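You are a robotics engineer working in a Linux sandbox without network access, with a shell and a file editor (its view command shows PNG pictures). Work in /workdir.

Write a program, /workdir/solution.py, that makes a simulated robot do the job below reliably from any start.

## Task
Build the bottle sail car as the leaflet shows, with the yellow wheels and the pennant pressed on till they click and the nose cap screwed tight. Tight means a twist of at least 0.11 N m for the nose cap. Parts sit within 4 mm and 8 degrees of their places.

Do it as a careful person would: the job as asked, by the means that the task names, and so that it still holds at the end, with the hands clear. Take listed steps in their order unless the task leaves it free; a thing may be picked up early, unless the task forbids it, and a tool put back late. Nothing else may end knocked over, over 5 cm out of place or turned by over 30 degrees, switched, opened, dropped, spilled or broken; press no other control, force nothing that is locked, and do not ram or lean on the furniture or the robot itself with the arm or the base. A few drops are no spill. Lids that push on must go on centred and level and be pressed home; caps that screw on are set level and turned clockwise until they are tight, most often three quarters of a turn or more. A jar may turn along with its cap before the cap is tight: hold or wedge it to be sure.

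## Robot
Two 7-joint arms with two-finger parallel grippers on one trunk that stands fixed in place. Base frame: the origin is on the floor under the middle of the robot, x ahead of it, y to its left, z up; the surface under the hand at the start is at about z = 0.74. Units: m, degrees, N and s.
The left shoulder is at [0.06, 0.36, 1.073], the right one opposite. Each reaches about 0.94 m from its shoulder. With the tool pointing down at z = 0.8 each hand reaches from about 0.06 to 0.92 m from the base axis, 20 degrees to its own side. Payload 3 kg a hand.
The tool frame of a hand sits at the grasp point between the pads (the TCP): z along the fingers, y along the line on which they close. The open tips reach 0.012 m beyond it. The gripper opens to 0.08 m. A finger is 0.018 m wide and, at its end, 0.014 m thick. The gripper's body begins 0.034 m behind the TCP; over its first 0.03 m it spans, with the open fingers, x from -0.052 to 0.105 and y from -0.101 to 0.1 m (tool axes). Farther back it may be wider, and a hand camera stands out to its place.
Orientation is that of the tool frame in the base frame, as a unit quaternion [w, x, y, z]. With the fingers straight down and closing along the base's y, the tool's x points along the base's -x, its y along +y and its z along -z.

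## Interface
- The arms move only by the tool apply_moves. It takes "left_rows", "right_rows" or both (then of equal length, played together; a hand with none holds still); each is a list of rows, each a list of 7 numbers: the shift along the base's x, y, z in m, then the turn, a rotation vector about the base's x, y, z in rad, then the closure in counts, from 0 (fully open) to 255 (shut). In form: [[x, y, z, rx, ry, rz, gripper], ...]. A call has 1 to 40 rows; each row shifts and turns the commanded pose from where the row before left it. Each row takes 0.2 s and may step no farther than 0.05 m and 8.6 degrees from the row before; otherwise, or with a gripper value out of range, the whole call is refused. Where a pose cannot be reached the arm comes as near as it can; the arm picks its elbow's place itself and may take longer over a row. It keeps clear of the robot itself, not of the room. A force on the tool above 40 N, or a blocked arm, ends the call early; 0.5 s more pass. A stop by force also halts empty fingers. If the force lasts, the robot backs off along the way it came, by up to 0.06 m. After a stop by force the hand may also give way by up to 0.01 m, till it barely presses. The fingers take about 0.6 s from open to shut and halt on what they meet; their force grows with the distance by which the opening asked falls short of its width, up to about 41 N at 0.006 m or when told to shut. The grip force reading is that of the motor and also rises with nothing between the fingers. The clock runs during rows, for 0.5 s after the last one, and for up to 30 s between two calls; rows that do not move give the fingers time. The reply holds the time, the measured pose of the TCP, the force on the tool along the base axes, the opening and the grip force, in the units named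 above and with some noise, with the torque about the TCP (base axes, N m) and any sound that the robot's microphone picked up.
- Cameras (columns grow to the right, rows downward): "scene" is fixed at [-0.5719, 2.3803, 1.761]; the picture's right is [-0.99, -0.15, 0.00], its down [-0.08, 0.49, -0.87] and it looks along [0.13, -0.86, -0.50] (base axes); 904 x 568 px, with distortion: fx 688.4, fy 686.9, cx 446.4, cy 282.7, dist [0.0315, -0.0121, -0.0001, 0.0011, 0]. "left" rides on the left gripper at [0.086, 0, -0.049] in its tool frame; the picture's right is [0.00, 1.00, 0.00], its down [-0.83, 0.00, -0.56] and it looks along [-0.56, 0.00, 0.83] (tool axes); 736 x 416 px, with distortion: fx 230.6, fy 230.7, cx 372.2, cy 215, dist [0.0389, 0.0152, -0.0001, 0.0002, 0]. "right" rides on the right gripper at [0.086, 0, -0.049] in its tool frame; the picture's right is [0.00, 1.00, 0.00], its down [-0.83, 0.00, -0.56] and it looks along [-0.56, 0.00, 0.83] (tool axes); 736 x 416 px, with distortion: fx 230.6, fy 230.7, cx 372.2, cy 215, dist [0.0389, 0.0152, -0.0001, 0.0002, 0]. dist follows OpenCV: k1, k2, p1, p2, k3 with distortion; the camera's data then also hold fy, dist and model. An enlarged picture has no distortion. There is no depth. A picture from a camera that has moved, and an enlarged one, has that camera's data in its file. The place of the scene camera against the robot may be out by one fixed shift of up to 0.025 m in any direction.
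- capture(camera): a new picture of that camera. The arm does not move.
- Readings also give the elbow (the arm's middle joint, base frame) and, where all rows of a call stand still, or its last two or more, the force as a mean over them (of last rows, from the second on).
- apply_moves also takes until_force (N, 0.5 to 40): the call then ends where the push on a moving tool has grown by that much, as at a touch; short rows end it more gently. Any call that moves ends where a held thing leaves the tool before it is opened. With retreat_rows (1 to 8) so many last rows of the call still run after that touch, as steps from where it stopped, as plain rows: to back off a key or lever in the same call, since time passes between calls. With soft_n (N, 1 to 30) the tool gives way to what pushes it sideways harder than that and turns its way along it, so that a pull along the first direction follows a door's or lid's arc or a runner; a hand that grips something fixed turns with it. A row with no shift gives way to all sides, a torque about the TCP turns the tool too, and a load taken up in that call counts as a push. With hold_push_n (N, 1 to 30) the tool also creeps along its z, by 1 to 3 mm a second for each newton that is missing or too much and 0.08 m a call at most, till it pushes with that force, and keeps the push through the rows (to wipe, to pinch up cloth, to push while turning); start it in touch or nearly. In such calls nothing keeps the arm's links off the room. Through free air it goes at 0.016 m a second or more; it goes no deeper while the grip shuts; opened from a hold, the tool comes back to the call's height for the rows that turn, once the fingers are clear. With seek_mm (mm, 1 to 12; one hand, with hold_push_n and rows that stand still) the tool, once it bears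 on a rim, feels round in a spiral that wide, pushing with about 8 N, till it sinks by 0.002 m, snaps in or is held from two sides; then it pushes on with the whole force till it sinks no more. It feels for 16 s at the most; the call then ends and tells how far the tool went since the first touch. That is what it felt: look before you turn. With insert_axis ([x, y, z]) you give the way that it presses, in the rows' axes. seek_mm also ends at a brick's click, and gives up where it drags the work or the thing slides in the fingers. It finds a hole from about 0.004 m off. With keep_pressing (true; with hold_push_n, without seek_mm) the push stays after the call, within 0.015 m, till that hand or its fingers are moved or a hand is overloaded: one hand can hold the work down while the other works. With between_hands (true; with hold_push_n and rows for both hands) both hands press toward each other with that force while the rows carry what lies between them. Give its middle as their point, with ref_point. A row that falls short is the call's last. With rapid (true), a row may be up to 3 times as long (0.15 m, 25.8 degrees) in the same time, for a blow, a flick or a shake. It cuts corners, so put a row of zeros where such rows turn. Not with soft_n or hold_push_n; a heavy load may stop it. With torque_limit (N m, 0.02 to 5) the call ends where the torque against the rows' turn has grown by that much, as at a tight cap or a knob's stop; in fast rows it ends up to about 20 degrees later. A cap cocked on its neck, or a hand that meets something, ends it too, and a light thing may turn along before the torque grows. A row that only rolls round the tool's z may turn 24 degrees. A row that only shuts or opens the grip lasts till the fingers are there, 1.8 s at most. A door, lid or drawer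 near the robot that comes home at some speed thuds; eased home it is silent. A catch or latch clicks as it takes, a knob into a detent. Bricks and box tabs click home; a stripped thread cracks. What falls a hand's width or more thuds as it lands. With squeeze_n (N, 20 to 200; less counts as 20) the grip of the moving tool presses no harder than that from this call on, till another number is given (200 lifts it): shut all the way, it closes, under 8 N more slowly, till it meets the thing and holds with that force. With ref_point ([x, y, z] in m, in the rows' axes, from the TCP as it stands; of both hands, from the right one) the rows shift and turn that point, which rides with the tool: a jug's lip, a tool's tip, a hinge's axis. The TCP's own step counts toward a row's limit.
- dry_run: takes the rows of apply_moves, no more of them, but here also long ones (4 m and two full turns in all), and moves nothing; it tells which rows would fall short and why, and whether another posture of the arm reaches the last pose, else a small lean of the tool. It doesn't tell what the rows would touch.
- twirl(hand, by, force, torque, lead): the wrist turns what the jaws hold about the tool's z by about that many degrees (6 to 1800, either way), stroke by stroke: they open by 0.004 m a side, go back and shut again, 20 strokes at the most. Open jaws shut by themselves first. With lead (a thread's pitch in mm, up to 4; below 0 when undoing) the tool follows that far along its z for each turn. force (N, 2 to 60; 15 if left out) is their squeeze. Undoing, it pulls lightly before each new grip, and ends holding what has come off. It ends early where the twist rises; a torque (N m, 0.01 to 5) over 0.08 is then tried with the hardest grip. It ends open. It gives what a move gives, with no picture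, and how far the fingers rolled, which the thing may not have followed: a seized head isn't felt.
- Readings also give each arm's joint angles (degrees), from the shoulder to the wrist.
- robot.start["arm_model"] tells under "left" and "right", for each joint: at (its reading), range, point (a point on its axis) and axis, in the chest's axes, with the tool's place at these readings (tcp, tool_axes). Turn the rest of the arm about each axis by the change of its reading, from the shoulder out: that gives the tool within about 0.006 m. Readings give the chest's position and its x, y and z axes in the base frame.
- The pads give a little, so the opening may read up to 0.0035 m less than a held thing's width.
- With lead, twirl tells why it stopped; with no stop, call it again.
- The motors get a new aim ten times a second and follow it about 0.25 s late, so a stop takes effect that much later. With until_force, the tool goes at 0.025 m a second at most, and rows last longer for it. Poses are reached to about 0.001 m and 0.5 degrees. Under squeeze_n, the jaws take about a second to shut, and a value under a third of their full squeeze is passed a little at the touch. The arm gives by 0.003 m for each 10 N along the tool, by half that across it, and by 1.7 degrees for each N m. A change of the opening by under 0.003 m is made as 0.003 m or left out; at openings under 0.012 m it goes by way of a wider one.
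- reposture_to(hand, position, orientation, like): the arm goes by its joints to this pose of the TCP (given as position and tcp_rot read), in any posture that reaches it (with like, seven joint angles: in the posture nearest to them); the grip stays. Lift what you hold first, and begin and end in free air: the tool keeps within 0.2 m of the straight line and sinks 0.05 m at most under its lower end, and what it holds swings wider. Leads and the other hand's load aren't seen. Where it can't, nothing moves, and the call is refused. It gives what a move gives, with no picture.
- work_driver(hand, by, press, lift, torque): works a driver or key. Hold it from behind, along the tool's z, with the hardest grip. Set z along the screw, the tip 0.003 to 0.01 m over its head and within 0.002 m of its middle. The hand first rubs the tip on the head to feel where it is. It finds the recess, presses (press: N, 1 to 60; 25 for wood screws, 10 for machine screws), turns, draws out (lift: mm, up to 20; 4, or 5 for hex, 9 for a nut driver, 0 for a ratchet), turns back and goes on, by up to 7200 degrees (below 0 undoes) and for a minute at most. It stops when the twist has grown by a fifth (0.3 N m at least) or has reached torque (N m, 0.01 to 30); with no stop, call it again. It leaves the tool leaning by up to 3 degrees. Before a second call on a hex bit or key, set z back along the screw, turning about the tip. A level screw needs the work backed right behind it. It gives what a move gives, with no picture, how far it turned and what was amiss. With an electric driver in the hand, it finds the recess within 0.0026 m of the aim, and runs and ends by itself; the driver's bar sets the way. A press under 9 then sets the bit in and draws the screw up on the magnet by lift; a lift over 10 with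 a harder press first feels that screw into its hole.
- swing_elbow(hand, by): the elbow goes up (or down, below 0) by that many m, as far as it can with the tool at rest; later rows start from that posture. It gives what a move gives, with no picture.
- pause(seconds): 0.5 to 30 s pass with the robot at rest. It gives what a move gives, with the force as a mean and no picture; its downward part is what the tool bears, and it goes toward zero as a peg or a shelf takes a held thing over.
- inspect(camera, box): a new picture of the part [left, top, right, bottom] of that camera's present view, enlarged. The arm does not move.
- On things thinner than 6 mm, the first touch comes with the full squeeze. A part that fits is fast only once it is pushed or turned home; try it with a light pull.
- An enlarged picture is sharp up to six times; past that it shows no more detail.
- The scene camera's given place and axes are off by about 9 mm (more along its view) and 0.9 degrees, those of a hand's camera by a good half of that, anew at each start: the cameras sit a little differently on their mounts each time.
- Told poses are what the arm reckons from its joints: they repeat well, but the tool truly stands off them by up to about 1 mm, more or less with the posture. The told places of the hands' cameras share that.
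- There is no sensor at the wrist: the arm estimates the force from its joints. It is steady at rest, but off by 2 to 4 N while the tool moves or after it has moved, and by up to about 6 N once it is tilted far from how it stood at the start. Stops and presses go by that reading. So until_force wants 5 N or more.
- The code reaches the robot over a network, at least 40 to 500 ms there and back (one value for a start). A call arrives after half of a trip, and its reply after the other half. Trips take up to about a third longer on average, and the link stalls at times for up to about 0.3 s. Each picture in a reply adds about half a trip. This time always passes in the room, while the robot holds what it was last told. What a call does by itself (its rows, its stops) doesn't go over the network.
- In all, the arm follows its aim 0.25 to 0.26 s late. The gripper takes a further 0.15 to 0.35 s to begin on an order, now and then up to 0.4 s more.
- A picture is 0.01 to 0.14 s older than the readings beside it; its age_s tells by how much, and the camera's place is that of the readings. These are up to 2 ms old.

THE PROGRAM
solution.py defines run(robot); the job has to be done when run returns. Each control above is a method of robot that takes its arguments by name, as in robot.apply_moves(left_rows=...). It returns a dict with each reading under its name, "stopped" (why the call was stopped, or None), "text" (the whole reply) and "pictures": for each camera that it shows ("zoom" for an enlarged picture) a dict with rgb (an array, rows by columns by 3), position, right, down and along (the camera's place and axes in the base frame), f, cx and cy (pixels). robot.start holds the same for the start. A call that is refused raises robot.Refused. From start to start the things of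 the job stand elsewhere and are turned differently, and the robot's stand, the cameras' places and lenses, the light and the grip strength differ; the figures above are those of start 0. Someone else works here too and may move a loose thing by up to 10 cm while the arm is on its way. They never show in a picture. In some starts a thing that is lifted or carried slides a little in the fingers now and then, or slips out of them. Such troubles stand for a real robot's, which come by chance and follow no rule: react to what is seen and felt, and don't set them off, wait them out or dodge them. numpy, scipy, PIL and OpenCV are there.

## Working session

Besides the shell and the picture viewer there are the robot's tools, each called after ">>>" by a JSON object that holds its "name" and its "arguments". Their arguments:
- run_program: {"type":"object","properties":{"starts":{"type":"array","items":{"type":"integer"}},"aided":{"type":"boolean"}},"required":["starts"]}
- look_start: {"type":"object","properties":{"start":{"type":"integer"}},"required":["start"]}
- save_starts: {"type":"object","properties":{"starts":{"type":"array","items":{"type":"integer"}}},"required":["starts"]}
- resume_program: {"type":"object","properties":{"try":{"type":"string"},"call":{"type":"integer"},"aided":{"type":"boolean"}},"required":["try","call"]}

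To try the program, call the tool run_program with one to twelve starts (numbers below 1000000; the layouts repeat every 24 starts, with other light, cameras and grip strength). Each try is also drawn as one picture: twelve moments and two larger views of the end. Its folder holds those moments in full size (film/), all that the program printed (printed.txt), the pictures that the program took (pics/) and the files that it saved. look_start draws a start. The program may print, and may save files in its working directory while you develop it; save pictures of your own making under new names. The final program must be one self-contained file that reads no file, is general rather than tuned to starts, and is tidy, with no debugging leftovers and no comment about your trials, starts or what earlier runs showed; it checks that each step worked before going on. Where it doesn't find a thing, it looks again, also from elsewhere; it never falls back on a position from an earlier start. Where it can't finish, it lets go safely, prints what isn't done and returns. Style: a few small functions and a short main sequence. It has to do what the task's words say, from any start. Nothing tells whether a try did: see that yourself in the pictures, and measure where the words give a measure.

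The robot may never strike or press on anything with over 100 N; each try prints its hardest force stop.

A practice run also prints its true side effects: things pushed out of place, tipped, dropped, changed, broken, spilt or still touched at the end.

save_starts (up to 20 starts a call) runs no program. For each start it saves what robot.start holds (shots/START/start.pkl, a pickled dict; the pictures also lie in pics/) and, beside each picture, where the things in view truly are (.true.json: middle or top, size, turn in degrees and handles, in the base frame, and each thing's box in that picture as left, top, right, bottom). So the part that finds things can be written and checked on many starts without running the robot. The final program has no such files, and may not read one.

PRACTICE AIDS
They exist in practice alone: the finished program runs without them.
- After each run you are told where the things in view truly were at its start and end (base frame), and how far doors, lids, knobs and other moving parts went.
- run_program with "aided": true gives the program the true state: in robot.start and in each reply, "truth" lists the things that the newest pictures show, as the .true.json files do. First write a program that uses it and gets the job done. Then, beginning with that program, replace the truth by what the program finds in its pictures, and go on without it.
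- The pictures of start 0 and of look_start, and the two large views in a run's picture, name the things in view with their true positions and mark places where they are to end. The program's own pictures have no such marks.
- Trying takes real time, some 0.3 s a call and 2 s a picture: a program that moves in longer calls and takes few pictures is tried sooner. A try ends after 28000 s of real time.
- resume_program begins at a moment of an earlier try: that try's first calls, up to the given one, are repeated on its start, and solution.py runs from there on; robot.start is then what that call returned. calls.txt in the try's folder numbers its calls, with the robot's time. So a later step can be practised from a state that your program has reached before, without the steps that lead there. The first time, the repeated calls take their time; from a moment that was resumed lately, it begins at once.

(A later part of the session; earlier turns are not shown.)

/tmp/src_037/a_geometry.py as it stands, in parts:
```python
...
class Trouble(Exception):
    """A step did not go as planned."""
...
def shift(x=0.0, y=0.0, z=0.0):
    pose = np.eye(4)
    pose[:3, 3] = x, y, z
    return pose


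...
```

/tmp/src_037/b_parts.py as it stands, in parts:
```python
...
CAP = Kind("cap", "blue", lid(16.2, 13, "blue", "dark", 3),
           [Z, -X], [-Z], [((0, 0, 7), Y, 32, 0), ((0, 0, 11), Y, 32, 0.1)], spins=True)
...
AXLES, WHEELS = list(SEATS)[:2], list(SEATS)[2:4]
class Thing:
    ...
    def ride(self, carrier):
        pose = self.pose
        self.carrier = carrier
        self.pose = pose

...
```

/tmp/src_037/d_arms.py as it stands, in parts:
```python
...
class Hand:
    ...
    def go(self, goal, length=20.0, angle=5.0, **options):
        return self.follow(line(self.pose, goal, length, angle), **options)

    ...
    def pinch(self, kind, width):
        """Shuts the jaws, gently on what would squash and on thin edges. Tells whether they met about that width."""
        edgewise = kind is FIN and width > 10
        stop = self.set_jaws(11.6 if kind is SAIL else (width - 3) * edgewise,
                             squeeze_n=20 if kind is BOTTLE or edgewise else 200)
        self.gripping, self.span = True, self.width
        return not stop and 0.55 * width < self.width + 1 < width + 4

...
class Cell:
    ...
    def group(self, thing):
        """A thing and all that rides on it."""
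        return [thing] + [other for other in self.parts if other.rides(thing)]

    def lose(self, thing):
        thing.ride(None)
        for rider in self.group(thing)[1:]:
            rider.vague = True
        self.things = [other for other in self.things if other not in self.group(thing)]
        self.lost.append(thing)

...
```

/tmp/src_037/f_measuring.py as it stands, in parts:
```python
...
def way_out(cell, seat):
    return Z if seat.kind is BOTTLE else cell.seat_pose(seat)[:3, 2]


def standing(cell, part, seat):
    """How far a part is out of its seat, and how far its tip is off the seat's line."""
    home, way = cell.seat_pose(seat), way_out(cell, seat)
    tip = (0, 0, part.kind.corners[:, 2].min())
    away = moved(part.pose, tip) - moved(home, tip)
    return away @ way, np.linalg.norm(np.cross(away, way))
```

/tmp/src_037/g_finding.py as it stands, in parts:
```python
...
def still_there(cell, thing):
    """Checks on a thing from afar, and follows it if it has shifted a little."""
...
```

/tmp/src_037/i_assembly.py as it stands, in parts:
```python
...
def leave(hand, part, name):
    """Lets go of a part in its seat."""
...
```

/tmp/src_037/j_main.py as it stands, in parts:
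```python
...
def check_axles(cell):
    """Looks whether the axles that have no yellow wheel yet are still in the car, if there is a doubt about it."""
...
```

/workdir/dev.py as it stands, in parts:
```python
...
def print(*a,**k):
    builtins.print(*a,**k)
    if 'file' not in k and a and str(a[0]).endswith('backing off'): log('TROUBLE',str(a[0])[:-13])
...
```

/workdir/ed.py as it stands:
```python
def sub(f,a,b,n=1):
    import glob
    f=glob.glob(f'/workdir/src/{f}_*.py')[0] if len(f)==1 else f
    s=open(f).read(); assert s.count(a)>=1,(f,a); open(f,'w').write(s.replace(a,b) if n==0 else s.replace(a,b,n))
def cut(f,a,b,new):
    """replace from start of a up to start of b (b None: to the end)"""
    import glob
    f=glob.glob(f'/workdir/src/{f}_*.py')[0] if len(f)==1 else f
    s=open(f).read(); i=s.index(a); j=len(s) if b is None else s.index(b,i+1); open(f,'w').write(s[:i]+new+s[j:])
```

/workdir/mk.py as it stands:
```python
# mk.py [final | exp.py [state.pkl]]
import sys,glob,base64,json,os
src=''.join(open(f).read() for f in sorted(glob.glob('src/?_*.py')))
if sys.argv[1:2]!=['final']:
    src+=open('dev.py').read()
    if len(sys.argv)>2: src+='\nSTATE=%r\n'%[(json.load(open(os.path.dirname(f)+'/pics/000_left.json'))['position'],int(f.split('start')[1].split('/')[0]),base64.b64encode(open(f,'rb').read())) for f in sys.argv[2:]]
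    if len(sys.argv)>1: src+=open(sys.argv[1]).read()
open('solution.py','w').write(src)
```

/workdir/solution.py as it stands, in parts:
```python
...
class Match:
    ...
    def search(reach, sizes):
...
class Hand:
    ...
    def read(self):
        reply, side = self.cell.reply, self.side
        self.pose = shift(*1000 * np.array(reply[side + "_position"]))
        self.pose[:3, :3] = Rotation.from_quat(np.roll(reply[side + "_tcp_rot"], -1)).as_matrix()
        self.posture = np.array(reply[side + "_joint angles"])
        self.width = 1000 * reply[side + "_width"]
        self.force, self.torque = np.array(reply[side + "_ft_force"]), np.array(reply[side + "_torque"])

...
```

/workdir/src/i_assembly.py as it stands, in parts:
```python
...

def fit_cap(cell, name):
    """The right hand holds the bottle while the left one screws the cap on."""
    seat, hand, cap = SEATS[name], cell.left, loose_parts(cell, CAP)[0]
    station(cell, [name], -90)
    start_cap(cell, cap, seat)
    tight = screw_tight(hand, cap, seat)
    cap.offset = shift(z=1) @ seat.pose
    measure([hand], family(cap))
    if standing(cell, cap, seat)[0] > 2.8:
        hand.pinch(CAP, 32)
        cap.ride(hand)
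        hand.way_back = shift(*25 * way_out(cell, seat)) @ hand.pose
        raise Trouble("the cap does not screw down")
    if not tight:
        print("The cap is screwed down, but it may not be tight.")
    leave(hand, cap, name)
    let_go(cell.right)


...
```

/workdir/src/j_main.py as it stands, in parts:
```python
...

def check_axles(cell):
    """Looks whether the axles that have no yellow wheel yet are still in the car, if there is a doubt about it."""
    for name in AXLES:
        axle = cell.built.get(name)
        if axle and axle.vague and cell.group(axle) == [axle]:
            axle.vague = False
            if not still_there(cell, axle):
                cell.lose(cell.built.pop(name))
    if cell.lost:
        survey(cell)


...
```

```bash
cd /workdir; t=$(grep "SAVED cap" runs/037_start242/log.txt | head -1 | awk '{print $1}'); echo $t; awk -v t=$t '$1>=t' runs/037_start242/log.txt | sed -E 's/ \([0-9.]+s\)//; s/ +/ /g' | cut -c1-210 | head -150
```

```text
901.1
 901.1 SAVED cap t=901.10
 901.1 survey 
 911.7 station [cap] -90
 911.7 make_room [cap] -90
 911.7 plan_work_place [] -90
 911.7 -> [pose[680. 80. 761.] h-105 []]
 911.7 fetch cap 
 911.7 grasp plan(left c=1.73 w=32 at [568. 79. 758.] z[ 0.3 0.2 -0.9] x[-0.8 -0.5 -0.3] -> [706. 174. 795.] z[-0.2 -0.9 -0.3] x[-0.1 -0.3 0.9]) cap
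 921.2 fit#122 cap 1.00/159 d=[ 0.1 0.2 -0.5 0.1 0.1 -1.2]
 924.5 l 6 {'until_force': 8} [568.2 79. 758.3] w51.0 F [-1.6 -0.4 2.2] M [0.15, -0.14, -0.08] 
 926.4 l 1 {'squeeze_n': 200} [568. 78.8 758.2] w31.2 F [-1.1 0.1 2.3] M [0.08, -0.06, -0.1] 
 928.2 fit#123 cap 0.97/136 d=[ 0.5 0.1 -0.3 -0.1 0.2 -0.1]
 934.7 swing from [-34.4 66.8 46. 82.1 25.9 69.6 58.3] [714.2 203.4 849.6]
 936.0 SWING {'hand': 'left', 'by': 0.033581086965811434} [-23.1 59.4 29.3 80.7 42.3 75.8 50.7] sag 7 [714.2 202.9 849.8] t: 936.0 | left_position: [0.7142, 0.2029, 0.8498] | left_tcp_rot: [-0.457, -0.497, 0.64
 937.8 hold right bottle pose[-9. 0. 35.] h-0 plan(left c=1.73 w=32 at [568. 79. 758.] z[ 0.3 0.2 -0.9] x[-0.8 -0.5 -0.3] -> [706. 174. 795.] z[-0.2 -0.9 -0.3] x[-0.1 -0.3 0.9])
 937.8 grasp plan(right c=0.82 w=44 at [683. 89. 796.] z[ 0.1 0.3 -0.9] x[-0.2 -0.9 -0.3] -> [683. 89. 796.] z[ 0.1 0.3 -0.9] x[-0.2 -0.9 -0.3]) bottle
 945.1 fit#124 bottle 0.88/209 d=[ 1.8 1.3 0.2 0.3 -0.2 1.1] chassis 0.94/250 d=[ 1.4 0.7 0.3 0.4 -0.2 0.3]
 948.5 r 5 {'until_force': 8} [683.9 90.4 796.3] w61.9 F [ 0.2 -0.4 -1.2] M [0.18, 0.21, -0.07] 
 950.3 r 1 {'squeeze_n': 20} [683.4 90.8 796.5] w41.4 F [ 0.5 -0.5 -1.4] M [0.09, 0.04, -0.05] 
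 950.3 line_up plan(left c=1.73 w=32 at [568. 79. 758.] z[ 0.3 0.2 -0.9] x[-0.8 -0.5 -0.3] -> [706. 174. 794.] z[-0.4 -0.9 -0.3] x[ 0.2 -0.4 0.9]) cap 
 953.5 fit#125 cap 0.88/163 d=[-1.5 -1. -0.5 0.1 0.1 -0.1] bottle 0.71/164 d=[-1.6 -2.1 1.3 -0.7 -0.6 0.5] chassis 0.84/89 d=[-1.9 -1.9 0.9 -0.9 -0.5 0.8]
 953.5 stands 26.140791842279043 11.593663191889338
 956.0 fit#126 cap 0.91/140 d=[-0.3 0.2 0. 0. -0.3 0.1] bottle 0.81/137 d=[ 0.5 -0.2 0.2 -0. 0.3 0.4] chassis 0.79/80 d=[ 0.3 0. 0.3 -0. 0.3 0.3]
 956.0 stands 13.65783175068627 0.7892809964923568
 956.0 slide_in plan(left c=1.73 w=32 at [568. 79. 758.] z[ 0.3 0.2 -0.9] x[-0.8 -0.5 -0.3] -> [706. 174. 794.] z[-0.4 -0.9 -0.3] x[ 0.2 -0.4 0.9]) cap 5.5
 959.2 l 9 {'until_force': 6} [705.7 179.4 796.3] w31.2 F [0.9 2.7 4. ] M [0.49, -0.17, -0.33] 
 959.2 fit#127 cap 0.93/73 d=[-0.2 -0.1 -0. 0.5 -0.3 -0.6] bottle 0.82/114 d=[-1.4 -0.5 0.4 -0.2 -0.2 -0.5] chassis 0.79/81 d=[-0.8 -0.9 0.2 -0.3 -0.1 -0.3]
 959.2 stands 4.952813549910954 0.08781786295030708
 960.9 l 1 {'until_force': 7.0} [705.8 179.4 796.3] w31.2 F [1. 2.6 3.9] M [0.48, -0.17, -0.33] 
 960.9 fit#128 cap 0.99/74 d=[-0.1 0. -0.1 -0.1 -0.4 -0.1] bottle 0.81/119 d=[-0.1 0.2 0.2 0. 0.1 -0.1] chassis 0.82/84 d=[ 0. 0.1 0. -0.1 0.1 0. ]
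 960.9 stands 4.811826517307981 0.23736255498177217
 966.5 pushed: give 4.059953021403929 F [1.3 4.9 0.1] [-1. -8.2 -0.3] (np.float64(2.8717795387119107), np.float64(0.54905552792748))
 966.5 fit#129 cap 0.99/72 d=[ 0.2 -0.3 0.3 -0.3 0. 0.1] bottle 0.80/110 d=[-0.1 -2.3 -0. -0.1 -0.1 -0. ] chassis 0.80/82 d=[ 0. -1.7 0.1 -0.1 -0.1 0.1]
 966.5 stands 4.8552091722083786 0.1650428859071502
 969.8 l 9 {'torque_limit': 0.4} [702.4 177.4 796.4] w31.2 F [0.1 7.6 2.2] M [0.75, -0.11, -0.24] 
 974.2 l 1 {'squeeze_n': 200} [705. 176.7 797.1] w31.4 F [-1.5 -1.2 1. ] M [0.37, -0.05, -0.12] 
 976.6 l 9 {'torque_limit': 0.4} [701.7 177.5 797. ] w31.4 F [-1.2 1.4 0.4] M [0.44, -0.1, -0.25] 
 981.2 l 1 {'squeeze_n': 200} [704.8 176.6 796.3] w31.4 F [ 0.5 -0.9 1.1] M [0.5, 0.0, -0.47] 
 983.5 l 9 {'torque_limit': 0.4} [702.5 176.8 796.4] w31.4 F [-3.8 0.6 2.5] M [0.86, -0.19, -0.41] 
 987.8 l 1 {'squeeze_n': 200} [705.4 177.2 796.4] w31.4 F [-0.4 0.7 1.4] M [0.59, -0.08, -0.24] 
 990.2 l 9 {'torque_limit': 0.4} [702.6 177.4 796.7] w31.4 F [-1.5 1.9 1.5] M [0.53, -0.14, -0.22] 
 994.5 l 1 {'squeeze_n': 200} [705.4 175.9 795.9] w31.5 F [-1.9 0.1 1.9] M [0.5, -0.08, -0.12] 
 996.9 l 9 {'torque_limit': 0.4} [702.7 176.3 796.5] w31.5 F [-1.5 3.1 0.3] M [0.32, -0.09, -0.15] 
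1001.4 l 1 {'squeeze_n': 200} [705.4 175.2 796.3] w31.4 F [-2. -0.2 0.9] M [0.31, -0.01, -0.21] 
1003.8 l 9 {'torque_limit': 0.4} [702.2 176. 796.8] w31.4 F [-1.6 0.5 1.2] M [0.46, -0.18, -0.26] 
1008.7 l 1 {'squeeze_n': 200} [704.3 175.3 796.3] w31.4 F [ 0.7 -0.3 0.9] M [0.52, -0.05, -0.37] 
1011.1 l 9 {'torque_limit': 0.4} [701.8 175.8 796.7] w31.2 F [0. 0.9 0.5] M [0.42, -0.14, -0.29] 
1015.3 l 1 {'squeeze_n': 200} [705.4 175.7 795.9] w31.4 F [-1.2 -0.2 0.9] M [0.45, -0.09, -0.26] 
1017.7 l 9 {'torque_limit': 0.4} [702.9 176. 796.5] w31.4 F [-2.3 2.4 1.4] M [0.45, -0.11, -0.1] 
1022.1 l 1 {'squeeze_n': 200} [705. 175.3 796.1] w31.5 F [-1.7 -0.9 0. ] M [0.4, -0.09, 0.0] 
1024.5 l 9 {'torque_limit': 0.4} [702.6 175.2 796.9] w31.4 F [-2.3 1.9 0.7] M [0.55, -0.19, -0.32] 
1028.6 l 1 {'squeeze_n': 200} [704.7 174.6 795.8] w31.4 F [-1.6 1.1 1.8] M [0.48, -0.2, -0.07] 
1031.0 l 9 {'torque_limit': 0.4} [702.2 175.3 796.9] w31.4 F [-1.7 0.9 0.2] M [0.55, -0.11, -0.15] 
1035.4 l 1 {'squeeze_n': 200} [704.6 174.4 796.4] w31.4 F [-0.1 2.4 1.1] M [0.3, -0.07, -0.22] 
1037.8 l 9 {'torque_limit': 0.4} [701.5 174.7 797. ] w31.4 F [-1. 2. 0.7] M [0.39, -0.09, -0.13] 
1041.8 l 1 {'squeeze_n': 200} [705.1 173.6 796.1] w31.4 F [-0.7 0.9 0.4] M [0.41, -0.02, -0.19] 
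1044.2 l 9 {'torque_limit': 0.4} [702.3 174.1 797.3] w31.4 F [-2.5 -0.1 -0.9] M [0.61, -0.24, -0.32] 
1048.5 l 1 {'squeeze_n': 200} [704.8 174. 796.7] w31.4 F [-1.4 0.4 0.3] M [0.47, -0.04, -0.14] 
1050.9 l 9 {'torque_limit': 0.4} [701.8 174.4 796.9] w31.4 F [-1.3 0.8 0.4] M [0.46, -0.18, -0.04] 
1055.3 l 1 {'squeeze_n': 200} [704.4 173.2 796.5] w31.5 F [-0.9 -0.9 0.7] M [0.52, -0.12, -0.18] 
1057.7 l 9 {'torque_limit': 0.4} [701.6 174. 797.1] w31.5 F [0.1 1.8 1.5] M [0.49, -0.25, -0.23] 
1062.1 l 1 {'squeeze_n': 200} [704.6 173.1 795.5] w31.4 F [-1.6 0.6 1.5] M [0.4, -0.03, -0.27] 
1064.5 l 9 {'torque_limit': 0.4} [702.1 173.4 796.7] w31.4 F [-3. 1.3 -0.3] M [0.57, -0.2, -0.06] 
1068.8 l 1 {'squeeze_n': 200} [704.4 172.9 795.8] w31.4 F [-0.6 0.4 1. ] M [0.44, -0.07, -0.16] 
1071.2 l 9 {'torque_limit': 0.4} [701.9 173.3 797.4] w31.4 F [-0.7 0.2 0.2] M [0.53, 0.23, -0.23] 
1075.2 l 1 {'squeeze_n': 200} [705.1 172.9 795.9] w31.5 F [-1.3 0.4 1.6] M [0.55, -0.09, -0.28] 
1078.0 l 9 {'torque_limit': 0.4} [702.3 173.6 797.3] w31.4 F [-0.5 2. 0.5] M [0.64, 0.14, -0.15] 
1082.3 l 1 {'squeeze_n': 200} [705.1 172.8 796. ] w31.4 F [ 0.7 -0.8 0.8] M [0.59, -0.14, -0.23] 
1084.5 l 9 {'torque_limit': 0.4} [703.9 172.6 797.6] w31.2 F [-0.7 -0.1 0. ] M [0.57, -0.14, -0.3] stopped in row 6 (left hand): the torque grew by the amount asked; the commanded pose is now the measured one {
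1087.1 screw_tight -> True
1087.1 fit#130 cap 0.99/168 d=[ 0.8 0.4 -0.2 -1.5 0.7 -0.4] bottle 0.41/178 d=[-1.3 -1. 1. -0.4 0.4 -0.8] chassis 0.85/20 d=[ 0. 2.1 1.1 0.2 0.3 -0.8]
1089.4 l 1 {'squeeze_n': 200} [704.8 173.6 796.3] w31.4 F [ 1.3 -0.8 0.7] M [0.56, -0.18, -0.15] 
1089.4 TROUBLE the cap does not screw down
1089.4 recover 
1091.8 let_go right
1095.7 set_aside left
1095.7 fit#131 cap 0.89/144 d=[-1.1 0.1 -0.5 -1.1 0.4 0.5]
1095.7 plan_rest cap [] 
1095.7 -> plan(left c=1.58 w=32 at [711. 198. 796.] z[-0.3 -0.9 -0.3] x[ 0.2 -0.4 0.9] -> [824. 152. 760.] z[ 0.3 -0.2 -0.9] x[-0.8 0.5 -0.4])
1095.7 put plan(left c=1.58 w=32 at [711. 198. 796.] z[-0.3 -0.9 -0.3] x[ 0.2 -0.4 0.9] -> [824. 152. 760.] z[ 0.3 -0.2 -0.9] x[-0.8 0.5 -0.4]) cap
1110.4 fit#132 cap 0.05/264 d=[ 0.4 0.5 2. -1.2 -3.9 0.2]
1110.4 put TROUBLE the cap is not where it was
1110.4 lower left
1116.3 l 9 {'until_force': 6} [824.7 152. 772.8] w31.1 F [-1.4 0.7 1.8] M [0.27, 0.02, -0.02] stopped in row 7 (left hand): the force on the tool changed by as much as was asked; the commanded pose now lies on 
1116.3 let_go left
1118.9 SAVED cap t=1118.90
1118.9 survey 
1124.6 GONE chassis
1124.6 GONE cap
1124.6 recognise#133 teal [547. 190. 780.] -> ('chassis', [555.0, 179.0, 775.0], [0.0, -0.0, 1.0], -176, 'vague') 4.2s
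1124.6 fit#134 cap 0.00/44 d=[ 0.1 -0. -0.2 -0.1 0.9 -1.7]
1124.6 fit#135 cap 0.00/40 d=[-2.1 0.1 0.7 0.2 -2.5 0. ]
1124.6 recognise#136 blue [803. 123. 780.] -> ('cap', [829.0, 158.0, 758.0], [-1.0, -0.03, -0.06], 177, 'vague') 4.2s
1124.6 station [cap] -90
1124.6 make_room [cap] -90
1124.6 plan_work_place [] -90
1124.6 -> [pose[660. 80. 761.] h-105 []]
1124.6 fetch chassis 
1124.6 study chassis
1149.5 recognise#137 teal [583. 181. 768.] -> ('chassis', [555.0, 179.0, 775.0], [0.0, -0.0, 1.0], -176, 'vague') 3.8s
1149.5 grasp plan(left c=0.20 w=56 at [589. 181. 787.] z[-0. 0. -1.] x[ 1. 0.1 -0. ] -> [669. 113. 789.] z[ 0. 0. -1.] x[0.3 1. 0. ]) chassis
1168.8 fit#138 chassis 0.91/208 d=[-0.3 0. 0.1 -0. -0.1 -0. ]
1171.9 l 5 {'until_force': 8} [588.4 180.8 787.6] w74.1 F [-1.2 -0.6 2. ] M [0.22, 0.16, -0.08] 
1173.8 l 1 {'squeeze_n': 200} [588.5 180.8 787.8] w55.6 F [-1.1 -0.6 1.9] M [0.21, 0.18, -0.09] 
1175.7 fit#139 chassis 0.88/173 d=[-0.1 -0.8 -0. 0. 0.3 -0.6]
1175.7 put plan(left c=0.20 w=56 at [589. 181. 787.] z[-0. 0. -1.] x[ 1. 0.1 -0. ] -> [669. 113. 789.] z[ 0. 0. -1.] x[0.3 1. 0. ]) chassis
1181.0 fit#140 chassis 0.98/83 d=[-1.4 1. 0.1 0.3 0.2 0. ]
1183.7 l 8 {'until_force': 7} [668.8 112.8 788.8] w55.6 F [-1.2 -1.3 1. ] M [0.31, 0.04, -0.07] 
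1183.7 let_go left
1186.4 fit#141 chassis 0.97/198 d=[ 0.1 1.3 -0.8 -0. 0.5 0.2]
1186.4 fetch cap 
1186.4 study cap
1197.9 recognise#142 blue [831. 157. 758.] -> ('cap', [828.0, 157.0, 759.0], [-1.0, -0.0, 0.03], 144, '') 2.2s
1197.9 plan_regrip cap [ ] []
1197.9 -> plan(inf)
1197.9 plan_meeting cap [ ] []
1197.9 -> plan(inf)
1197.9 plan_meeting cap [ ] [ ]
1197.9 -> plan(inf)
1197.9 plan_rest cap [ ]
1197.9 -> plan(left c=0.69 w=32 at [821. 161. 761.] z[ 0.1 -0.1 -1. ] x[-0.9 0.5 -0.1] -> [751. -53. 758.] z[ 0.1 -0.2 -1. ] x[-0.5 0.9 -0.2])
1197.9 grasp plan(left c=0.69 w=32 at [821. 161. 761.] z[ 0.1 -0.1 -1. ] x[-0.9 0.5 -0.1] -> [751. -53. 758.] z[ 0.1 -0.2 -1. ] x[-0.5 0.9 -0.2]) cap
1234.4 fit#143 cap 0.55/154 d=[-1.5 0.4 0.5 -0.2 -0.3 -1.9]
1238.2 l 6 {'until_force': 8} [820.3 161.6 760.2] w49.6 F [-1.7 0.9 1.2] M [0.13, -0.08, -0.13] 
1240.1 l 1 {'squeeze_n': 200} [820.4 161.4 760.6] w31.2 F [-1.5 1.1 1.5] M [0.14, -0.1, -0.16] 
1242.0 fit#144 cap 0.12/249 d=[ 0.3 -1. -0.9 1. 1.9 -0.4]
1242.0 fetch TROUBLE the cap is not where it was
1242.0 TROUBLE the cap is not where it was
1242.0 recover 
1242.0 set_aside left
1242.0 fit#145 cap 0.21/246 d=[ 1.1 -0.8 -4.8 8.4 16. 0.4]
1242.0 plan_rest cap [] 
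1242.0 -> plan(inf)
1242.0 SAVED cap t=1242.00
1242.0 survey 
1255.7 station [cap] -90
1255.7 make_room [cap] -90
1255.7 plan_work_place [] -90
1255.7 -> [pose[660. 82. 761.] h-105 []]
1255.7 fetch cap 
1255.7 plan_regrip cap [] []
1255.7 -> plan(inf)
1255.7 plan_meeting cap [] []
1255.7 -> plan(inf)
1255.7 plan_meeting cap [] [ ]
1255.7 -> plan(inf)
1255.7 plan_rest cap []
1255.7 -> plan(inf)
1255.7 lower left
1290.1 l 40 {'until_force': 6} [564.7 604.8 920.2] w31.2 F [-2. -1. 0.2] M [0.31, -0.04, -0.07] 
```

View /workdir/runs/037_start242/film.png

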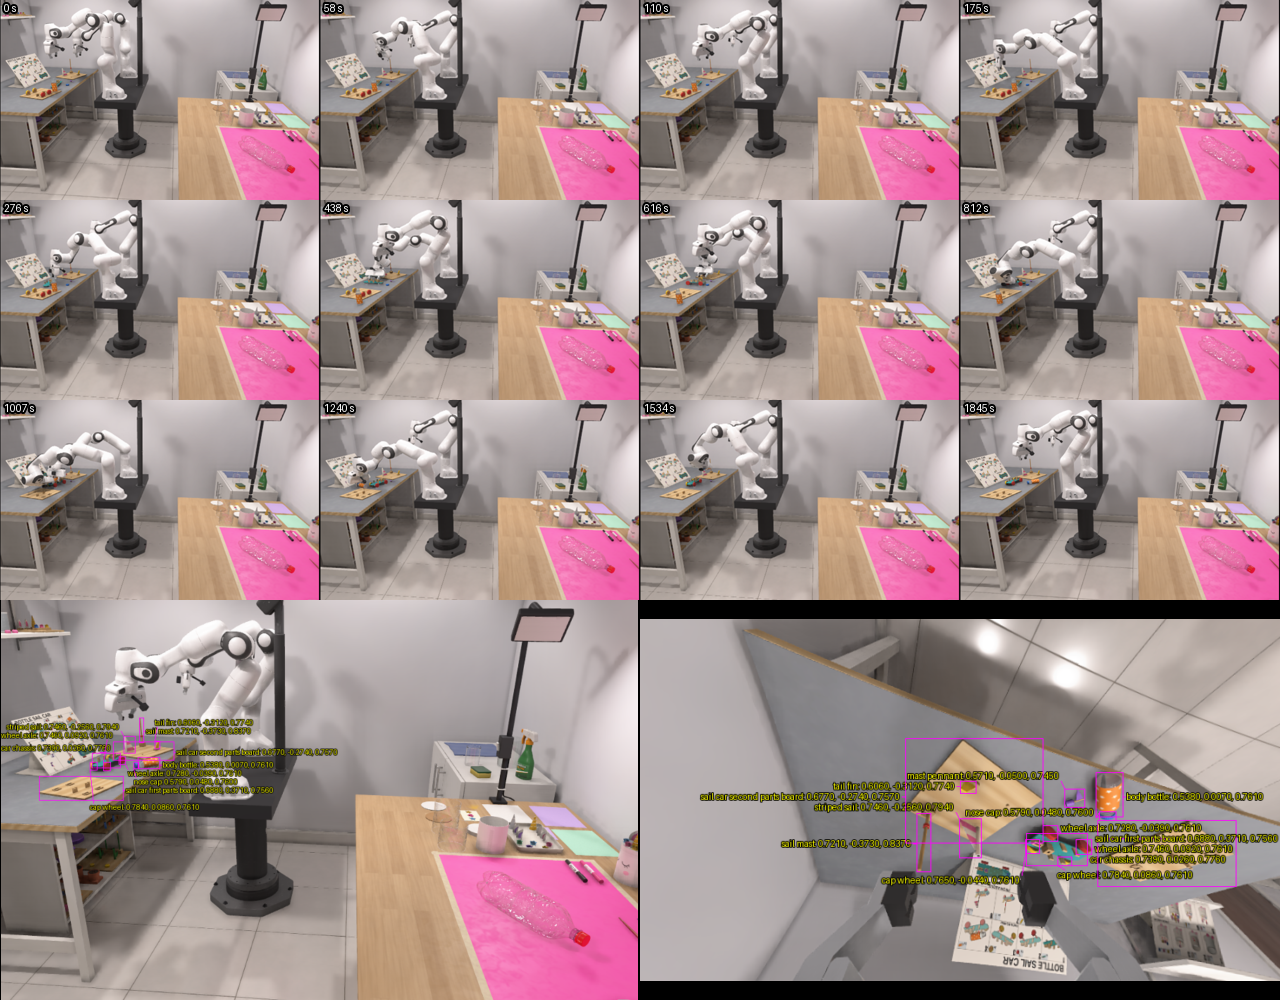

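```bash
cd /workdir && for f in runs/03[0-7]_*/log.txt; do n=$(grep -c "torque_limit" $f); [ $n -gt 0 ] && echo "$(dirname $f | cut -c6-) n=$n first=$(grep -B1 -m1 torque_limit $f | head -1 | awk '{printf "%.1f",$3}') $(grep -A1 'screw_tight ->' $f | sed -E 's/ \([0-9.]+s\)//; s/ +/ /g' | tr '\n' ' ' | cut -c1-190) $(grep 'FINAL cap' $f | cut -c8-)"; done; cat src/f_measuring.py
```

```text
031_start158 n=18 first=0.0  
031_start159 n=15 first=0.0  
032_start160 n=19 first=0.0  
032_start161 n=18 first=0.0  
033_start163 n=17 first=0.0  FINAL cap [0.9 0.2]
033_start171 n=18 first=0.0  FINAL cap [0.9 0.8]
FINAL cap [1.  1.2]
FINAL cap [1.1 1.3]
033_start182 n=18 first=0.0  
034_start188 n=18 first=4.6 1104.8 screw_tight -> True 1104.8 fit#107 cap 1.00/166 d=[-0.2 1.4 -0.9 -2.3 0.3 0.2] bottle 0.43/164 d=[-0.7 0.4 0.6 -0.7 -0.1 0.1] chassis 0.90/10 d=[ 0.6 1.9 0.3 -0.4 -0.2 -0.5]  FINAL cap [1.1 0.6]
034_start189 n=18 first=4.5 1413.0 screw_tight -> True 1413.0 fit#117 cap 0.98/172 d=[ 0.3 0.4 0.4 -0.6 0. 0. ] bottle 0.42/181 d=[-2.4 -0.3 -0.2 0.2 -0.2 -1.3] chassis 0.94/36 d=[ 0.1 2.8 -0.2 0.1 -0.1 -2. ]  FINAL cap [1.1 1.2]
034_start191 n=18 first=4.5 1394.3 screw_tight -> True 1394.3 fit#126 cap 0.95/171 d=[ 0. -0.5 -0.3 -0.6 0.6 0.8] bottle 0.84/155 d=[ 1.5 1.1 -0.9 0.3 0.4 0.5] chassis 1.00/18 d=[ 1.6 -0.1 -0.4 0.4 0.3 -0.7]  FINAL cap [1.  1.3]
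035_start214 n=18 first=4.6  959.4 screw_tight -> True  959.4 fit#103 cap 0.94/177 d=[ 0.4 0.1 1.3 -0.4 0.1 0.5] bottle 0.92/169 d=[ 1.4 2. -0.1 0.6 0.1 0.6] chassis 0.83/12 d=[0.9 1.8 0.1 0.4 0.1 0.6]  
037_start240 n=18 first=4.0 1016.3 screw_tight -> True 1016.3 fit#97 cap 0.98/163 d=[-0. -1.3 -2.5 -1.7 1.3 0.2] bottle 0.86/140 d=[ 0.7 0.6 -0.7 -0.6 1. 0.2] chassis 0.80/30 d=[-1. 2.7 -0.2 0.2 0.8 1.6]  FINAL cap [1.  0.9]
037_start242 n=18 first=4.9 1087.1 screw_tight -> True 1087.1 fit#130 cap 0.99/168 d=[ 0.8 0.4 -0.2 -1.5 0.7 -0.4] bottle 0.41/178 d=[-1.3 -1. 1. -0.4 0.4 -0.8] chassis 0.85/20 d=[ 0. 2.1 1.1 0.2 0.3 -0.8]  
037_start245 n=18 first=5.2 1207.3 screw_tight -> True 1207.3 fit#119 cap 0.99/168 d=[-0.2 0.7 -0.4 -3.2 0.6 0. ] bottle 0.44/179 d=[ 0.8 -0.8 1.2 -0.7 0.7 0.8] chassis 0.94/34 d=[-0.4 -2. 0.4 -0.6 0.7 1.7]  FINAL cap [1.1 1.8]
037_start247 n=18 first=4.3 1186.6 screw_tight -> True 1186.6 fit#115 cap 0.93/170 d=[-0. -0.1 -1.2 -1.8 -0.2 -0. ] bottle 0.87/158 d=[-0.5 1.9 -0.1 -0.6 -0.2 -0.1] chassis 0.83/12 d=[ 0.1 0. -0.4 -0.5 -0.2 -0.5]  FINAL cap [1.2 1. ]


# ---------------------------------------------------------------- measuring

FLAT, RESTING, LEANING = np.array([[10, 10, 0.03, 0.02, 0.02, 10], [8, 8, 1, 0.7, 0.7, 10], [8, 8, 5, 10, 10, 10]])
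GRIPPED, SLID = np.array([[4, 1, 4, 2, 6, 2], [10, 1, 10, 6, 25, 6]])
PLAY = {AXLE: [0.25, 0.25, 3, 0.3, 0.3, 0], BOTTLE: [0.5, 0.5, 2, 0.5, 0.5, 0], MAST: [0.2, 0.2, 0.5, 1, 1, 0],
        CAP: [0.4, 0.4, 3, 1, 1, 0], SAIL: [0.5, 0.5, 1, 0.5, 0.5, 10], PENNANT: [0.3, 0.3, 1, 0.5, 0.5, 10]}


def family(thing):
    """A thing and the parts that it rides on."""
    return [thing] + (family(thing.carrier) if isinstance(thing.carrier, Thing) else [])


def doubt(thing):
    """A frame, and how far a thing may be off along and about its axes: as a rule, and at the worst."""
    if thing.carrier is None:
        return shift(*thing.middle), RESTING, LEANING
    if isinstance(thing.carrier, Hand):
        return thing.carrier.pose, GRIPPED, SLID
    play = np.array(PLAY.get(thing.kind, [0.3, 0.3, 1, 0.5, 0.5, 1]))
    return thing.pose, play, 4 * play


def measure(hands, things, points=None):
    """Fits things to a new picture from each of the hands, and returns the hits for each.

    The first one has to be found, and the rest together or one of them well; less will do after repeated alarms.
    """
    cell, first, before = hands[0].cell, things[0], things[0].pose
    views = [hand.view(first.corners if points is None else points) for hand in hands]
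    _, hits = fit({thing: doubt(thing)[:2] for thing in things}, views, cell.things, (2, 5, 12), views[1:],
                  hands[-1].play, doubt(first)[2])
    if not first.carrier and not holder_of(cell, first):
        first.vague |= max(misfit(first, before) / (5, 8)) > 1 and share_of(hits[0]) < 0.85
    rest = next((each for each in hits[1:] if share_of(each) > 0.75), np.concatenate([[]] + hits[1:]))
    for thing, found in zip(things, (hits[0], rest)):
        needed = 0.38 / max(1, cell.alarms) * len(found) - (12 if isinstance(thing.carrier, Hand) else 5)
        if found.sum() < max(needed, 6 * (thing is first and not first.carrier)):
            thing.vague, cell.alarms = True, cell.alarms + 1
            raise Trouble(f"the {thing.kind.name} is not where it was")
    return hits


def calibrate(hand, distances, elevations):
    """Finds how the camera sits on the hand, from several views of the chassis."""
    cell, car, views = hand.cell, hand.cell.car, []
    for distance in distances:
        eyes = [place_of(view.camera) for view in views]
        if take_vantage(hand, car.middle, distance, avoid=eyes, elevations=elevations, targets=[car]):
            views.append(hand.view(car.corners, 10 + 2 * hand.play[2]))
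            car.pose = settled(cell, car, swung(car.pose, Z, Z))
            fit({car: (shift(*car.middle), FLAT)}, views, cell.things, (4, 12, 30), views, UNTRUED)
            if not shows(views[-1], car, cell.things, 0.45):
                raise Trouble("the chassis is not where it was")
    if len(views) < len(distances) - 1:
        raise Trouble(f"the {hand.side} camera finds no view of the chassis")
    hand.mount, hand.play = inv(views[0].told) @ views[0].camera, TRUED
    park(hand)


def misfit(thing, pose):
    """How far a thing is from a pose: distance and angle, leaving aside any spin that doesn't show."""
    return gap_between(thing.pose, spun_like(thing.kind, pose, thing.pose))


def spun_like(kind, pose, model):
    """A pose that is as good as the given one and turned as nearly as can be like the model."""
    if not kind.spins:
        return pose
    turned = swung(model, Z, pose[:3, 2])
    return shift(*place_of(pose) - place_of(turned)) @ turned


def tool_for(thing, pose, near):
    """The tool's pose, near a given one, that brings a held thing into a pose."""
    return spun_like(thing.kind, pose, near @ thing.offset) @ inv(thing.offset)


def way_out(cell, seat):
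    return Z if seat.kind is BOTTLE else cell.seat_pose(seat)[:3, 2]


def standing(cell, part, seat):
    """How far a part is out of its seat, and how far its tip is off the seat's line."""
    home, way = cell.seat_pose(seat), way_out(cell, seat)
    tip = (0, 0, part.kind.corners[:, 2].min())
    away = moved(part.pose, tip) - moved(home, tip)
    return away @ way, np.linalg.norm(np.cross(away, way))
```

View /workdir/runs/037_start242/fit130.jpg

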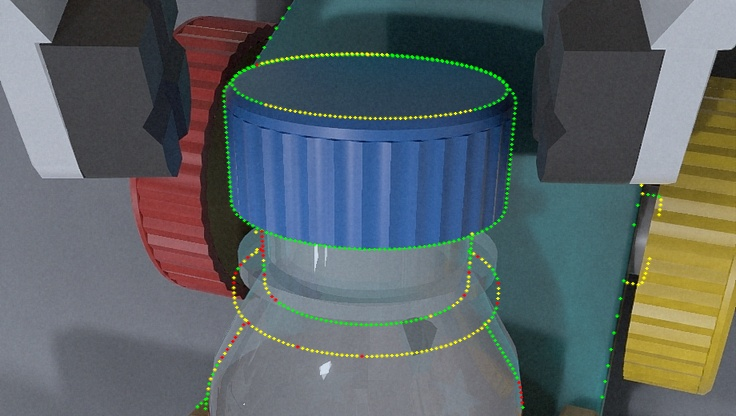

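```bash
cd /workdir && cat > /tmp/p.py <<'E'
from ed import *
sub('i','''def fit_cap(cell, name):''','''def comes_off(hand, cap, seat):
    """Pulls lightly at the cap. Tells whether it came away in the hand."""
    start = hand.pose
    hand.pinch(CAP, 32)
    cap.ride(hand)
    hand.way_back = None
    if stuck := hand.go(shift(*20 * way_out(hand.cell, seat)) @ start, 1.5, until_force=6):
        hand.go(start, 2)
    return not stuck


def fit_cap(cell, name):''')
cut('i','''    if standing(cell, cap, seat)[0] > 2.8:''','''    leave(hand, cap, name)''','''    if (not tight or standing(cell, cap, seat)[0] > 4) and comes_off(hand, cap, seat):
        raise Trouble("the cap does not screw down")
    if not tight:
        print("The cap is screwed on, but it may not be tight.")
''')
cut('j','def check_axles','    if cell.lost:','''def check_seats(cell):
    """Looks whether a bare axle or the bare bottle is still in the car, if there is a doubt about it."""
    for name in AXLES + ["bottle"]:
        part = cell.built.get(name)
        if part and part.vague and cell.group(part) == [part]:
            part.vague = False
            if not still_there(cell, part):
                cell.lose(cell.built.pop(name))
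''')
sub('j','check_axles(cell)','check_seats(cell)')
E
python /tmp/p.py; grep -n "check_axles" dev.py t9.py src/*; cat src/d_arms.py; grep -n "bottle" runs/037_start2*/log.txt | grep -i vague | cut -c1-160
```

```text
# ---------------------------------------------------------------- arms

class Kinematics:
    """An arm's joints, for many postures at once."""
    EASY = np.array([15.0, 15, 5, 110, 0, 55, -45])

    def __init__(self, model, chest):
        self.zero = np.array(model["at"])
        self.low, self.high = np.array(model["range"]).T
        self.low[3] = 30
        self.points = moved(chest, 1000 * np.array(model["point"]))
        self.axes = np.array([unit(chest[:3, :3] @ axis) for axis in model["axis"]])
        self.twists = np.zeros((7, 4, 4))
        self.twists[:, :3, :3] = np.cross(np.eye(3), self.axes[:, None])
        self.twists[:, :3, 3] = np.cross(self.points, self.axes)
        tool = shift(*1000 * np.array(model["tcp"]))
        tool[:3, :3] = Rotation.from_matrix(np.array(model["tool_axes"]).T).as_matrix()
        self.tool = chest @ tool

    def forward(self, postures):
        """The tool poses, and every joint's point and axis."""
        angles = np.radians(postures - self.zero)[..., None, None]
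        chain = np.eye(4) + np.sin(angles) * self.twists + (1 - np.cos(angles)) * (self.twists @ self.twists)
        for joint in range(1, 7):
            chain[:, joint] = chain[:, joint - 1] @ chain[:, joint]
        joints = chain[..., :3, :3] @ np.stack([self.points, self.axes], axis=-1)
        return chain[:, 6] @ self.tool, joints[..., 0] + place_of(chain), joints[..., 1]

    def elbow(self, posture):
        return self.forward(posture[None])[1][0, 3]

    def improve(self, postures, goals, pull=0):
        """Postures nearer to some tool poses by the least motion, and their misses. Pull draws them to an easy one."""
        tools, points, axes = self.forward(postures)
        twist = Rotation.from_matrix(goals[:, :3, :3] @ tools[:, :3, :3].transpose(0, 2, 1)).as_rotvec()
        error = np.hstack([(place_of(goals) - place_of(tools)) / 300, twist])[..., None]
        rates = np.concatenate([np.cross(axes, place_of(tools)[:, None] - points) / 300, axes], axis=2)
        back = rates @ np.linalg.inv(rates.transpose(0, 2, 1) @ rates + 0.004 * np.eye(6))
        ease = np.radians((self.EASY - postures) * (0, 0, 0.3, 0, 0.15, 0, 0) * pull)[..., None]
        change = np.degrees(ease + back @ (error - rates.transpose(0, 2, 1) @ ease))[..., 0]
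        postures = postures + change / np.maximum(1, np.abs(change).max(axis=1, keepdims=True) / 25)
        postures[:, :6] = postures[:, :6].clip(self.low[:6], self.high[:6])
        return postures, np.linalg.norm(error[..., 0], axis=1)

    def track(self, posture, tools):
        """The postures that the robot goes through when it follows some tool poses."""
        for tool in tools:
            for _ in range(2):
                posture = self.improve(posture[None], tool[None])[0][0]
            yield posture

    def near(self, posture, goals):
        """The postures for some tool poses near that of a posture; none if one of them is out of reach."""
        postures = np.tile(posture, (len(goals), 1))
        for _ in range(5):
            postures, misses = self.improve(postures, np.array(goals))
        room = np.minimum(postures - self.low, self.high - postures)
        return list(postures) if misses.max() < 0.005 and room.min() > 3.5 else []

    def solve(self, goals, spare=7):
        """Easy postures for tool poses, and the strain of each: infinite where a joint has too little to spare."""
        goals = np.reshape(goals, (-1, 4, 4))
        postures = np.tile(self.EASY, (len(goals), 1))
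        own = self.forward(postures[:1])[0][0, :3, :3].T @ goals[:, :3, :3]
        sense = np.sign(self.axes[6] @ self.tool[:3, 2])
        postures[:, 6] += sense * np.degrees(np.arctan2(own[:, 1, 0] - own[:, 0, 1], own[:, 0, 0] + own[:, 1, 1]))
        for iteration in range(18):
            postures, misses = self.improve(postures, goals, iteration < 12)
        postures[:, 6] = (postures[:, 6] - self.EASY[6] + 180) % 360 + self.EASY[6] - 180
        room = np.minimum(postures - self.low, self.high - postures)
        strain = (np.clip(1 - room / 40, 0, 1) ** 2).sum(axis=1) + 0.3 * (postures[:, 4] / 90) ** 2
        strain += np.clip(1 - np.abs(postures[:, 5]) / 20, 0, 1)  # a straight wrist turns unpredictably
        reached = (misses < 0.005) & (room > spare).all(axis=1)
        return postures, np.where(reached, strain, np.inf)


LENS = shift(86, 0, -49) @ turn(y=-34.2) @ turn(z=90)
UNTRUED, TRUED = np.array([[6, 6, 12, 0.7, 0.7, 0.7], [2, 2, 2, 0.25, 0.25, 0.25]])  # how far a camera may be off
SAG = 14  # how far an elbow may sink before it is raised again; left alone it strays out sideways
HAND_BODY = [box((-22, 22), (-104, 104), (-107, -33)), box((-56, -20), (-21, 21), (-82, -40)),
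             box((20, 110), (-16, 16), (-84, -43)), rod(52, -260, -107, sides=8)]


@functools.lru_cache(None)
def fingers(width):
    """The fingers' solids at an opening, in the tool frame."""
    tip, shank = ((0, 12), (13, 12), (0, -8), (15, -8)), ((1, -8), (15, -8), (10, -34), (27, -34))
    return [Solid([(x, side * (width / 2 + y), z) for x in (-9, 9) for y, z in profile])
            for profile in (tip, shank) for side in (-1, 1)]


class Hand:
    """One arm with its gripper and its camera."""

    def __init__(self, cell, side):
        self.cell, self.side, self.outward = cell, side, 1 if side == "left" else -1
        chest = shift(*1000 * np.array(cell.reply["chest position"]))
        self.arm = Kinematics(cell.robot.start["arm_model"][side], chest)
        self.closure, self.gripping, self.span, self.way_back, self.shunned = 0, False, 0, None, []
        self.gains, self.mount, self.play = np.ones(3), np.eye(4), UNTRUED
        self.read()

    def read(self):
        reply, side = self.cell.reply, self.side
        self.pose = shift(*1000 * np.array(reply[side + "_position"]))
        self.pose[:3, :3] = Rotation.from_quat(np.roll(reply[side + "_tcp_rot"], -1)).as_matrix()
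        self.posture = np.array(reply[side + "_joint angles"])
        self.width = 1000 * reply[side + "_width"]
        self.force, self.torque = np.array(reply[side + "_ft_force"]), np.array(reply[side + "_torque"])

    @property
    def other(self):
        return next(hand for hand in self.cell.hands if hand is not self)

    @property
    def load(self):
        return [thing for thing in self.cell.things if thing.rides(self)]

    @property
    def held(self):
        return next((thing for thing in self.cell.things if thing.carrier is self), None)

    @property
    def eye(self):
        return place_of(self.pose @ LENS)

    def sees(self, point):
        x, y, z = moved(inv(self.pose @ LENS), point)
        return abs(x) < 1.45 * z and abs(y) < 0.82 * z

    def rows(self, poses):
        poses = [self.pose] + list(poses)
        return [[*map(float, step_between(a, b) * np.repeat([1e-3, np.pi / 180], 3)), self.closure]
                for a, b in zip(poses, poses[1:])]

    def can_follow(self, poses):
        """Asks the robot whether the arm would get through some poses."""
        rows = self.rows(poses[::-int(np.ceil(len(poses) / 40))][::-1])
        return "fall short" not in self.cell.ask("dry_run", **{self.side + "_rows": rows})["text"]

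    def follow(self, poses, **options):
        """Moves through poses, one to a row. Returns why it was stopped, if it was."""
        rows = self.rows(poses)
        for first in range(0, len(rows), 40):
            self.cell.call("apply_moves", **{self.side + "_rows": rows[first:first + 40]}, **options)
            if self.cell.reply["stopped"]:
                return self.cell.reply["stopped"]
        return None

    def go(self, goal, length=20.0, angle=5.0, **options):
        return self.follow(line(self.pose, goal, length, angle), **options)

    def sag(self, posture, tool):
        """How much lower the elbow is in a posture than in the easy one for that tool pose."""
        return self.arm.elbow(self.arm.solve(tool)[0][0])[2] - self.arm.elbow(posture)[2]

    def raise_elbow(self):
        if (sag := self.sag(self.posture, self.pose)) > SAG / 2:
            self.cell.call("swing_elbow", hand=self.side, by=float(sag) / 1000)

    def set_jaws(self, width, **options):
        self.closure, self.gripping = int(np.clip(round(255 * (1 - width / 80)), 0, 255)), False
        return self.follow([self.pose], **options)

    def pinch(self, kind, width):
        """Shuts the jaws, gently on what would squash and on thin edges. Tells whether they met about that width."""
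        edgewise = kind is FIN and width > 10
        stop = self.set_jaws(11.6 if kind is SAIL else (width - 3) * edgewise,
                             squeeze_n=20 if kind is BOTTLE or edgewise else 200)
        self.gripping, self.span = True, self.width
        return not stop and 0.55 * width < self.width + 1 < width + 4

    def view(self, points=None, margin=12):
        """A picture of all that the camera sees, or an enlarged one of some points with a margin round them."""
        size = np.array([736, 416])
        window = np.r_[0, 0, size]
        if points is not None:
            local = moved(inv(self.pose @ LENS @ self.mount), np.atleast_2d(points))
            local = np.vstack([local + margin * step for step in (X, -X, Y, -Y)])
            flat = local[:, :2] / local[:, 2:].clip(min=10)
            pixels = (230 * flat * (1 + 0.04 * (flat ** 2).sum(axis=1, keepdims=True)) + size / 2).clip(0, size)
            half = size / 2 * max(1 / 6, *np.ptp(pixels, axis=0) / size)
            middle = ((pixels.min(axis=0) + pixels.max(axis=0)) / 2).clip(half, size - half)
            window = np.r_[middle - half, middle + half]
        picture = self.cell.ask("inspect", camera=self.side, box=[int(round(n)) for n in window])["pictures"]["zoom"]
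        blockers = [(solid, hand.pose) for hand in self.cell.hands for solid in fingers(round(hand.width))]
        return View(picture, self.mount, self.gains, blockers + [(solid, self.other.pose) for solid in HAND_BODY])


class Cell:
    """The robot and the things that it knows of."""

    def __init__(self, robot):
        self.robot, self.reply = robot, robot.start
        self.parts = [Thing(kind, np.eye(4)) for kind in KIT]
        self.things, self.lost, self.built = [], list(self.parts), {"chassis": self.parts[KIT.index(CHASSIS)]}
        self.table, self.table_half = np.eye(4), 2000.0
        self.clicks, self.alarms, self.shunned = 0, 0, []
        self.hands = self.left, self.right = Hand(self, "left"), Hand(self, "right")

    def ask(self, control, **arguments):
        try:
            return getattr(self.robot, control)(**arguments)
        except self.robot.Refused as refusal:
            raise Trouble(f"the robot refused {control}: {refusal}") from refusal

    def call(self, control, **arguments):
        """Makes a move and takes in the readings, the sounds and any slip."""
        self.reply = self.ask(control, **arguments)
        self.clicks += any(sound in (self.reply.get("heard") or "") for sound in ("snap", "click"))
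        for hand in self.hands:
            hand.read()
        stop = self.reply["stopped"] or ""
        for hand in self.hands:
            if hand.held and "left the tool" in stop and f"{hand.side} hand" in stop:
                self.lose(hand.held)
                raise Trouble(f"something slipped out of the {hand.side} hand")

    @property
    def car(self):
        return self.built["chassis"]

    @property
    def free_hands(self):
        return [hand for hand in self.hands if not hand.held]

    @property
    def next_seat(self):
        return next((seat for name, seat in SEATS.items() if name not in self.built), None)

    def seat_pose(self, seat):
        return self.built[seat.base].pose @ seat.pose

    def group(self, thing):
        """A thing and all that rides on it."""
        return [thing] + [other for other in self.parts if other.rides(thing)]

    def lose(self, thing):
        thing.ride(None)
        for rider in self.group(thing)[1:]:
            rider.vague = True
        self.things = [other for other in self.things if other not in self.group(thing)]
        self.lost.append(thing)

    def note(self, thing):
        self.lost.remove(thing)
        self.things += [each for each in self.group(thing) if each not in self.things]

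    def all(self, kind):
        return [thing for thing in self.things if thing.kind is kind]

    def floor(self, points, margin=2):
        """The height of the table or the parts board under points; the boards count a margin wider."""
        heights = np.full(np.shape(points)[:-1], TABLE)
        for board in self.all(BOARD):
            heights[(np.abs(moved(inv(board.pose), points)[..., :2]) - margin < (125, 120)).all(axis=-1)] = TABLE + 9
        return heights

    def inset(self, points):
        """How far points lie within the table's near edge, and within its ends."""
        local = moved(inv(self.table), points)
        return local[..., 0], self.table_half - np.abs(local[..., 1])
```

```bash
cd /workdir && python mk.py final && python -m py_compile solution.py && python - <<'E'
import ast,builtins,re,importlib.util
s=open('solution.py').read(); t=ast.parse(s)
sp=importlib.util.spec_from_file_location('sol','solution.py'); m=importlib.util.module_from_spec(sp); sp.loader.exec_module(m)
import symtable
def walk(tb):
    for sy in tb.get_symbols():
        if sy.is_global() and sy.is_referenced() and not hasattr(m,sy.get_name()) and not hasattr(builtins,sy.get_name()): print('UNDEFINED',sy.get_name(),tb.get_name())
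    for c in tb.get_children(): walk(c)
walk(symtable.symtable(s,'s','exec'))
names=[n for n in vars(m) if not n.startswith('__')]+[f.name for c in t.body if isinstance(c,ast.ClassDef) for f in c.body if isinstance(f,ast.FunctionDef) and not f.name.startswith('__')]
print('unused',[n for n in names if len(re.findall(r'\b'+n+r'\b',s))<2])
print('lines',s.count('\n'),'long',[i for i,l in enumerate(s.split('\n')) if len(l)>120])
print([l.strip() for l in s.split('\n') if re.search(r'\bopen\(|pickle|truth|log\(|start \d|trial|debug|TODO',l)])
E
head -40 solution.py; grep -n "print(" solution.py
```

```text
UNDEFINED angle top
UNDEFINED end top
UNDEFINED x top
unused []
lines 2371 long []
[]
"""Builds the bottle sail car of the leaflet with two arms.

Lengths are in mm and angles in degrees; a pose is a 4 x 4 matrix. Every part has a
model made of convex solids. The models are fitted to the hand cameras' pictures to
find the parts, and they are what the arms keep clear of.
"""
import collections
import functools
import itertools

import cv2
import numpy as np
from scipy.spatial import ConvexHull, cKDTree
from scipy.spatial.transform import Rotation


class Trouble(Exception):
    """A step did not go as planned."""


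class NoRoom(Trouble):
    """A step can't be done with the car where it is."""


# ---------------------------------------------------------------- poses

def shift(x=0.0, y=0.0, z=0.0):
    pose = np.eye(4)
    pose[:3, 3] = x, y, z
    return pose


def screw(motion):
    """The pose made of a shift (first three numbers) and a rotation vector (last three)."""
    pose = shift(*motion[:3])
    pose[:3, :3] = cv2.Rodrigues(np.radians(np.array(motion[3:], float)))[0]
    return pose


def turn(x=0.0, y=0.0, z=0.0):
2197:        print("The cap is screwed on, but it may not be tight.")
2291:        print(trouble)
2347:            print(f"{trouble}; backing off")
2371:    print("Not done: " + ", ".join(missing) if missing else "The sail car is built.")
```

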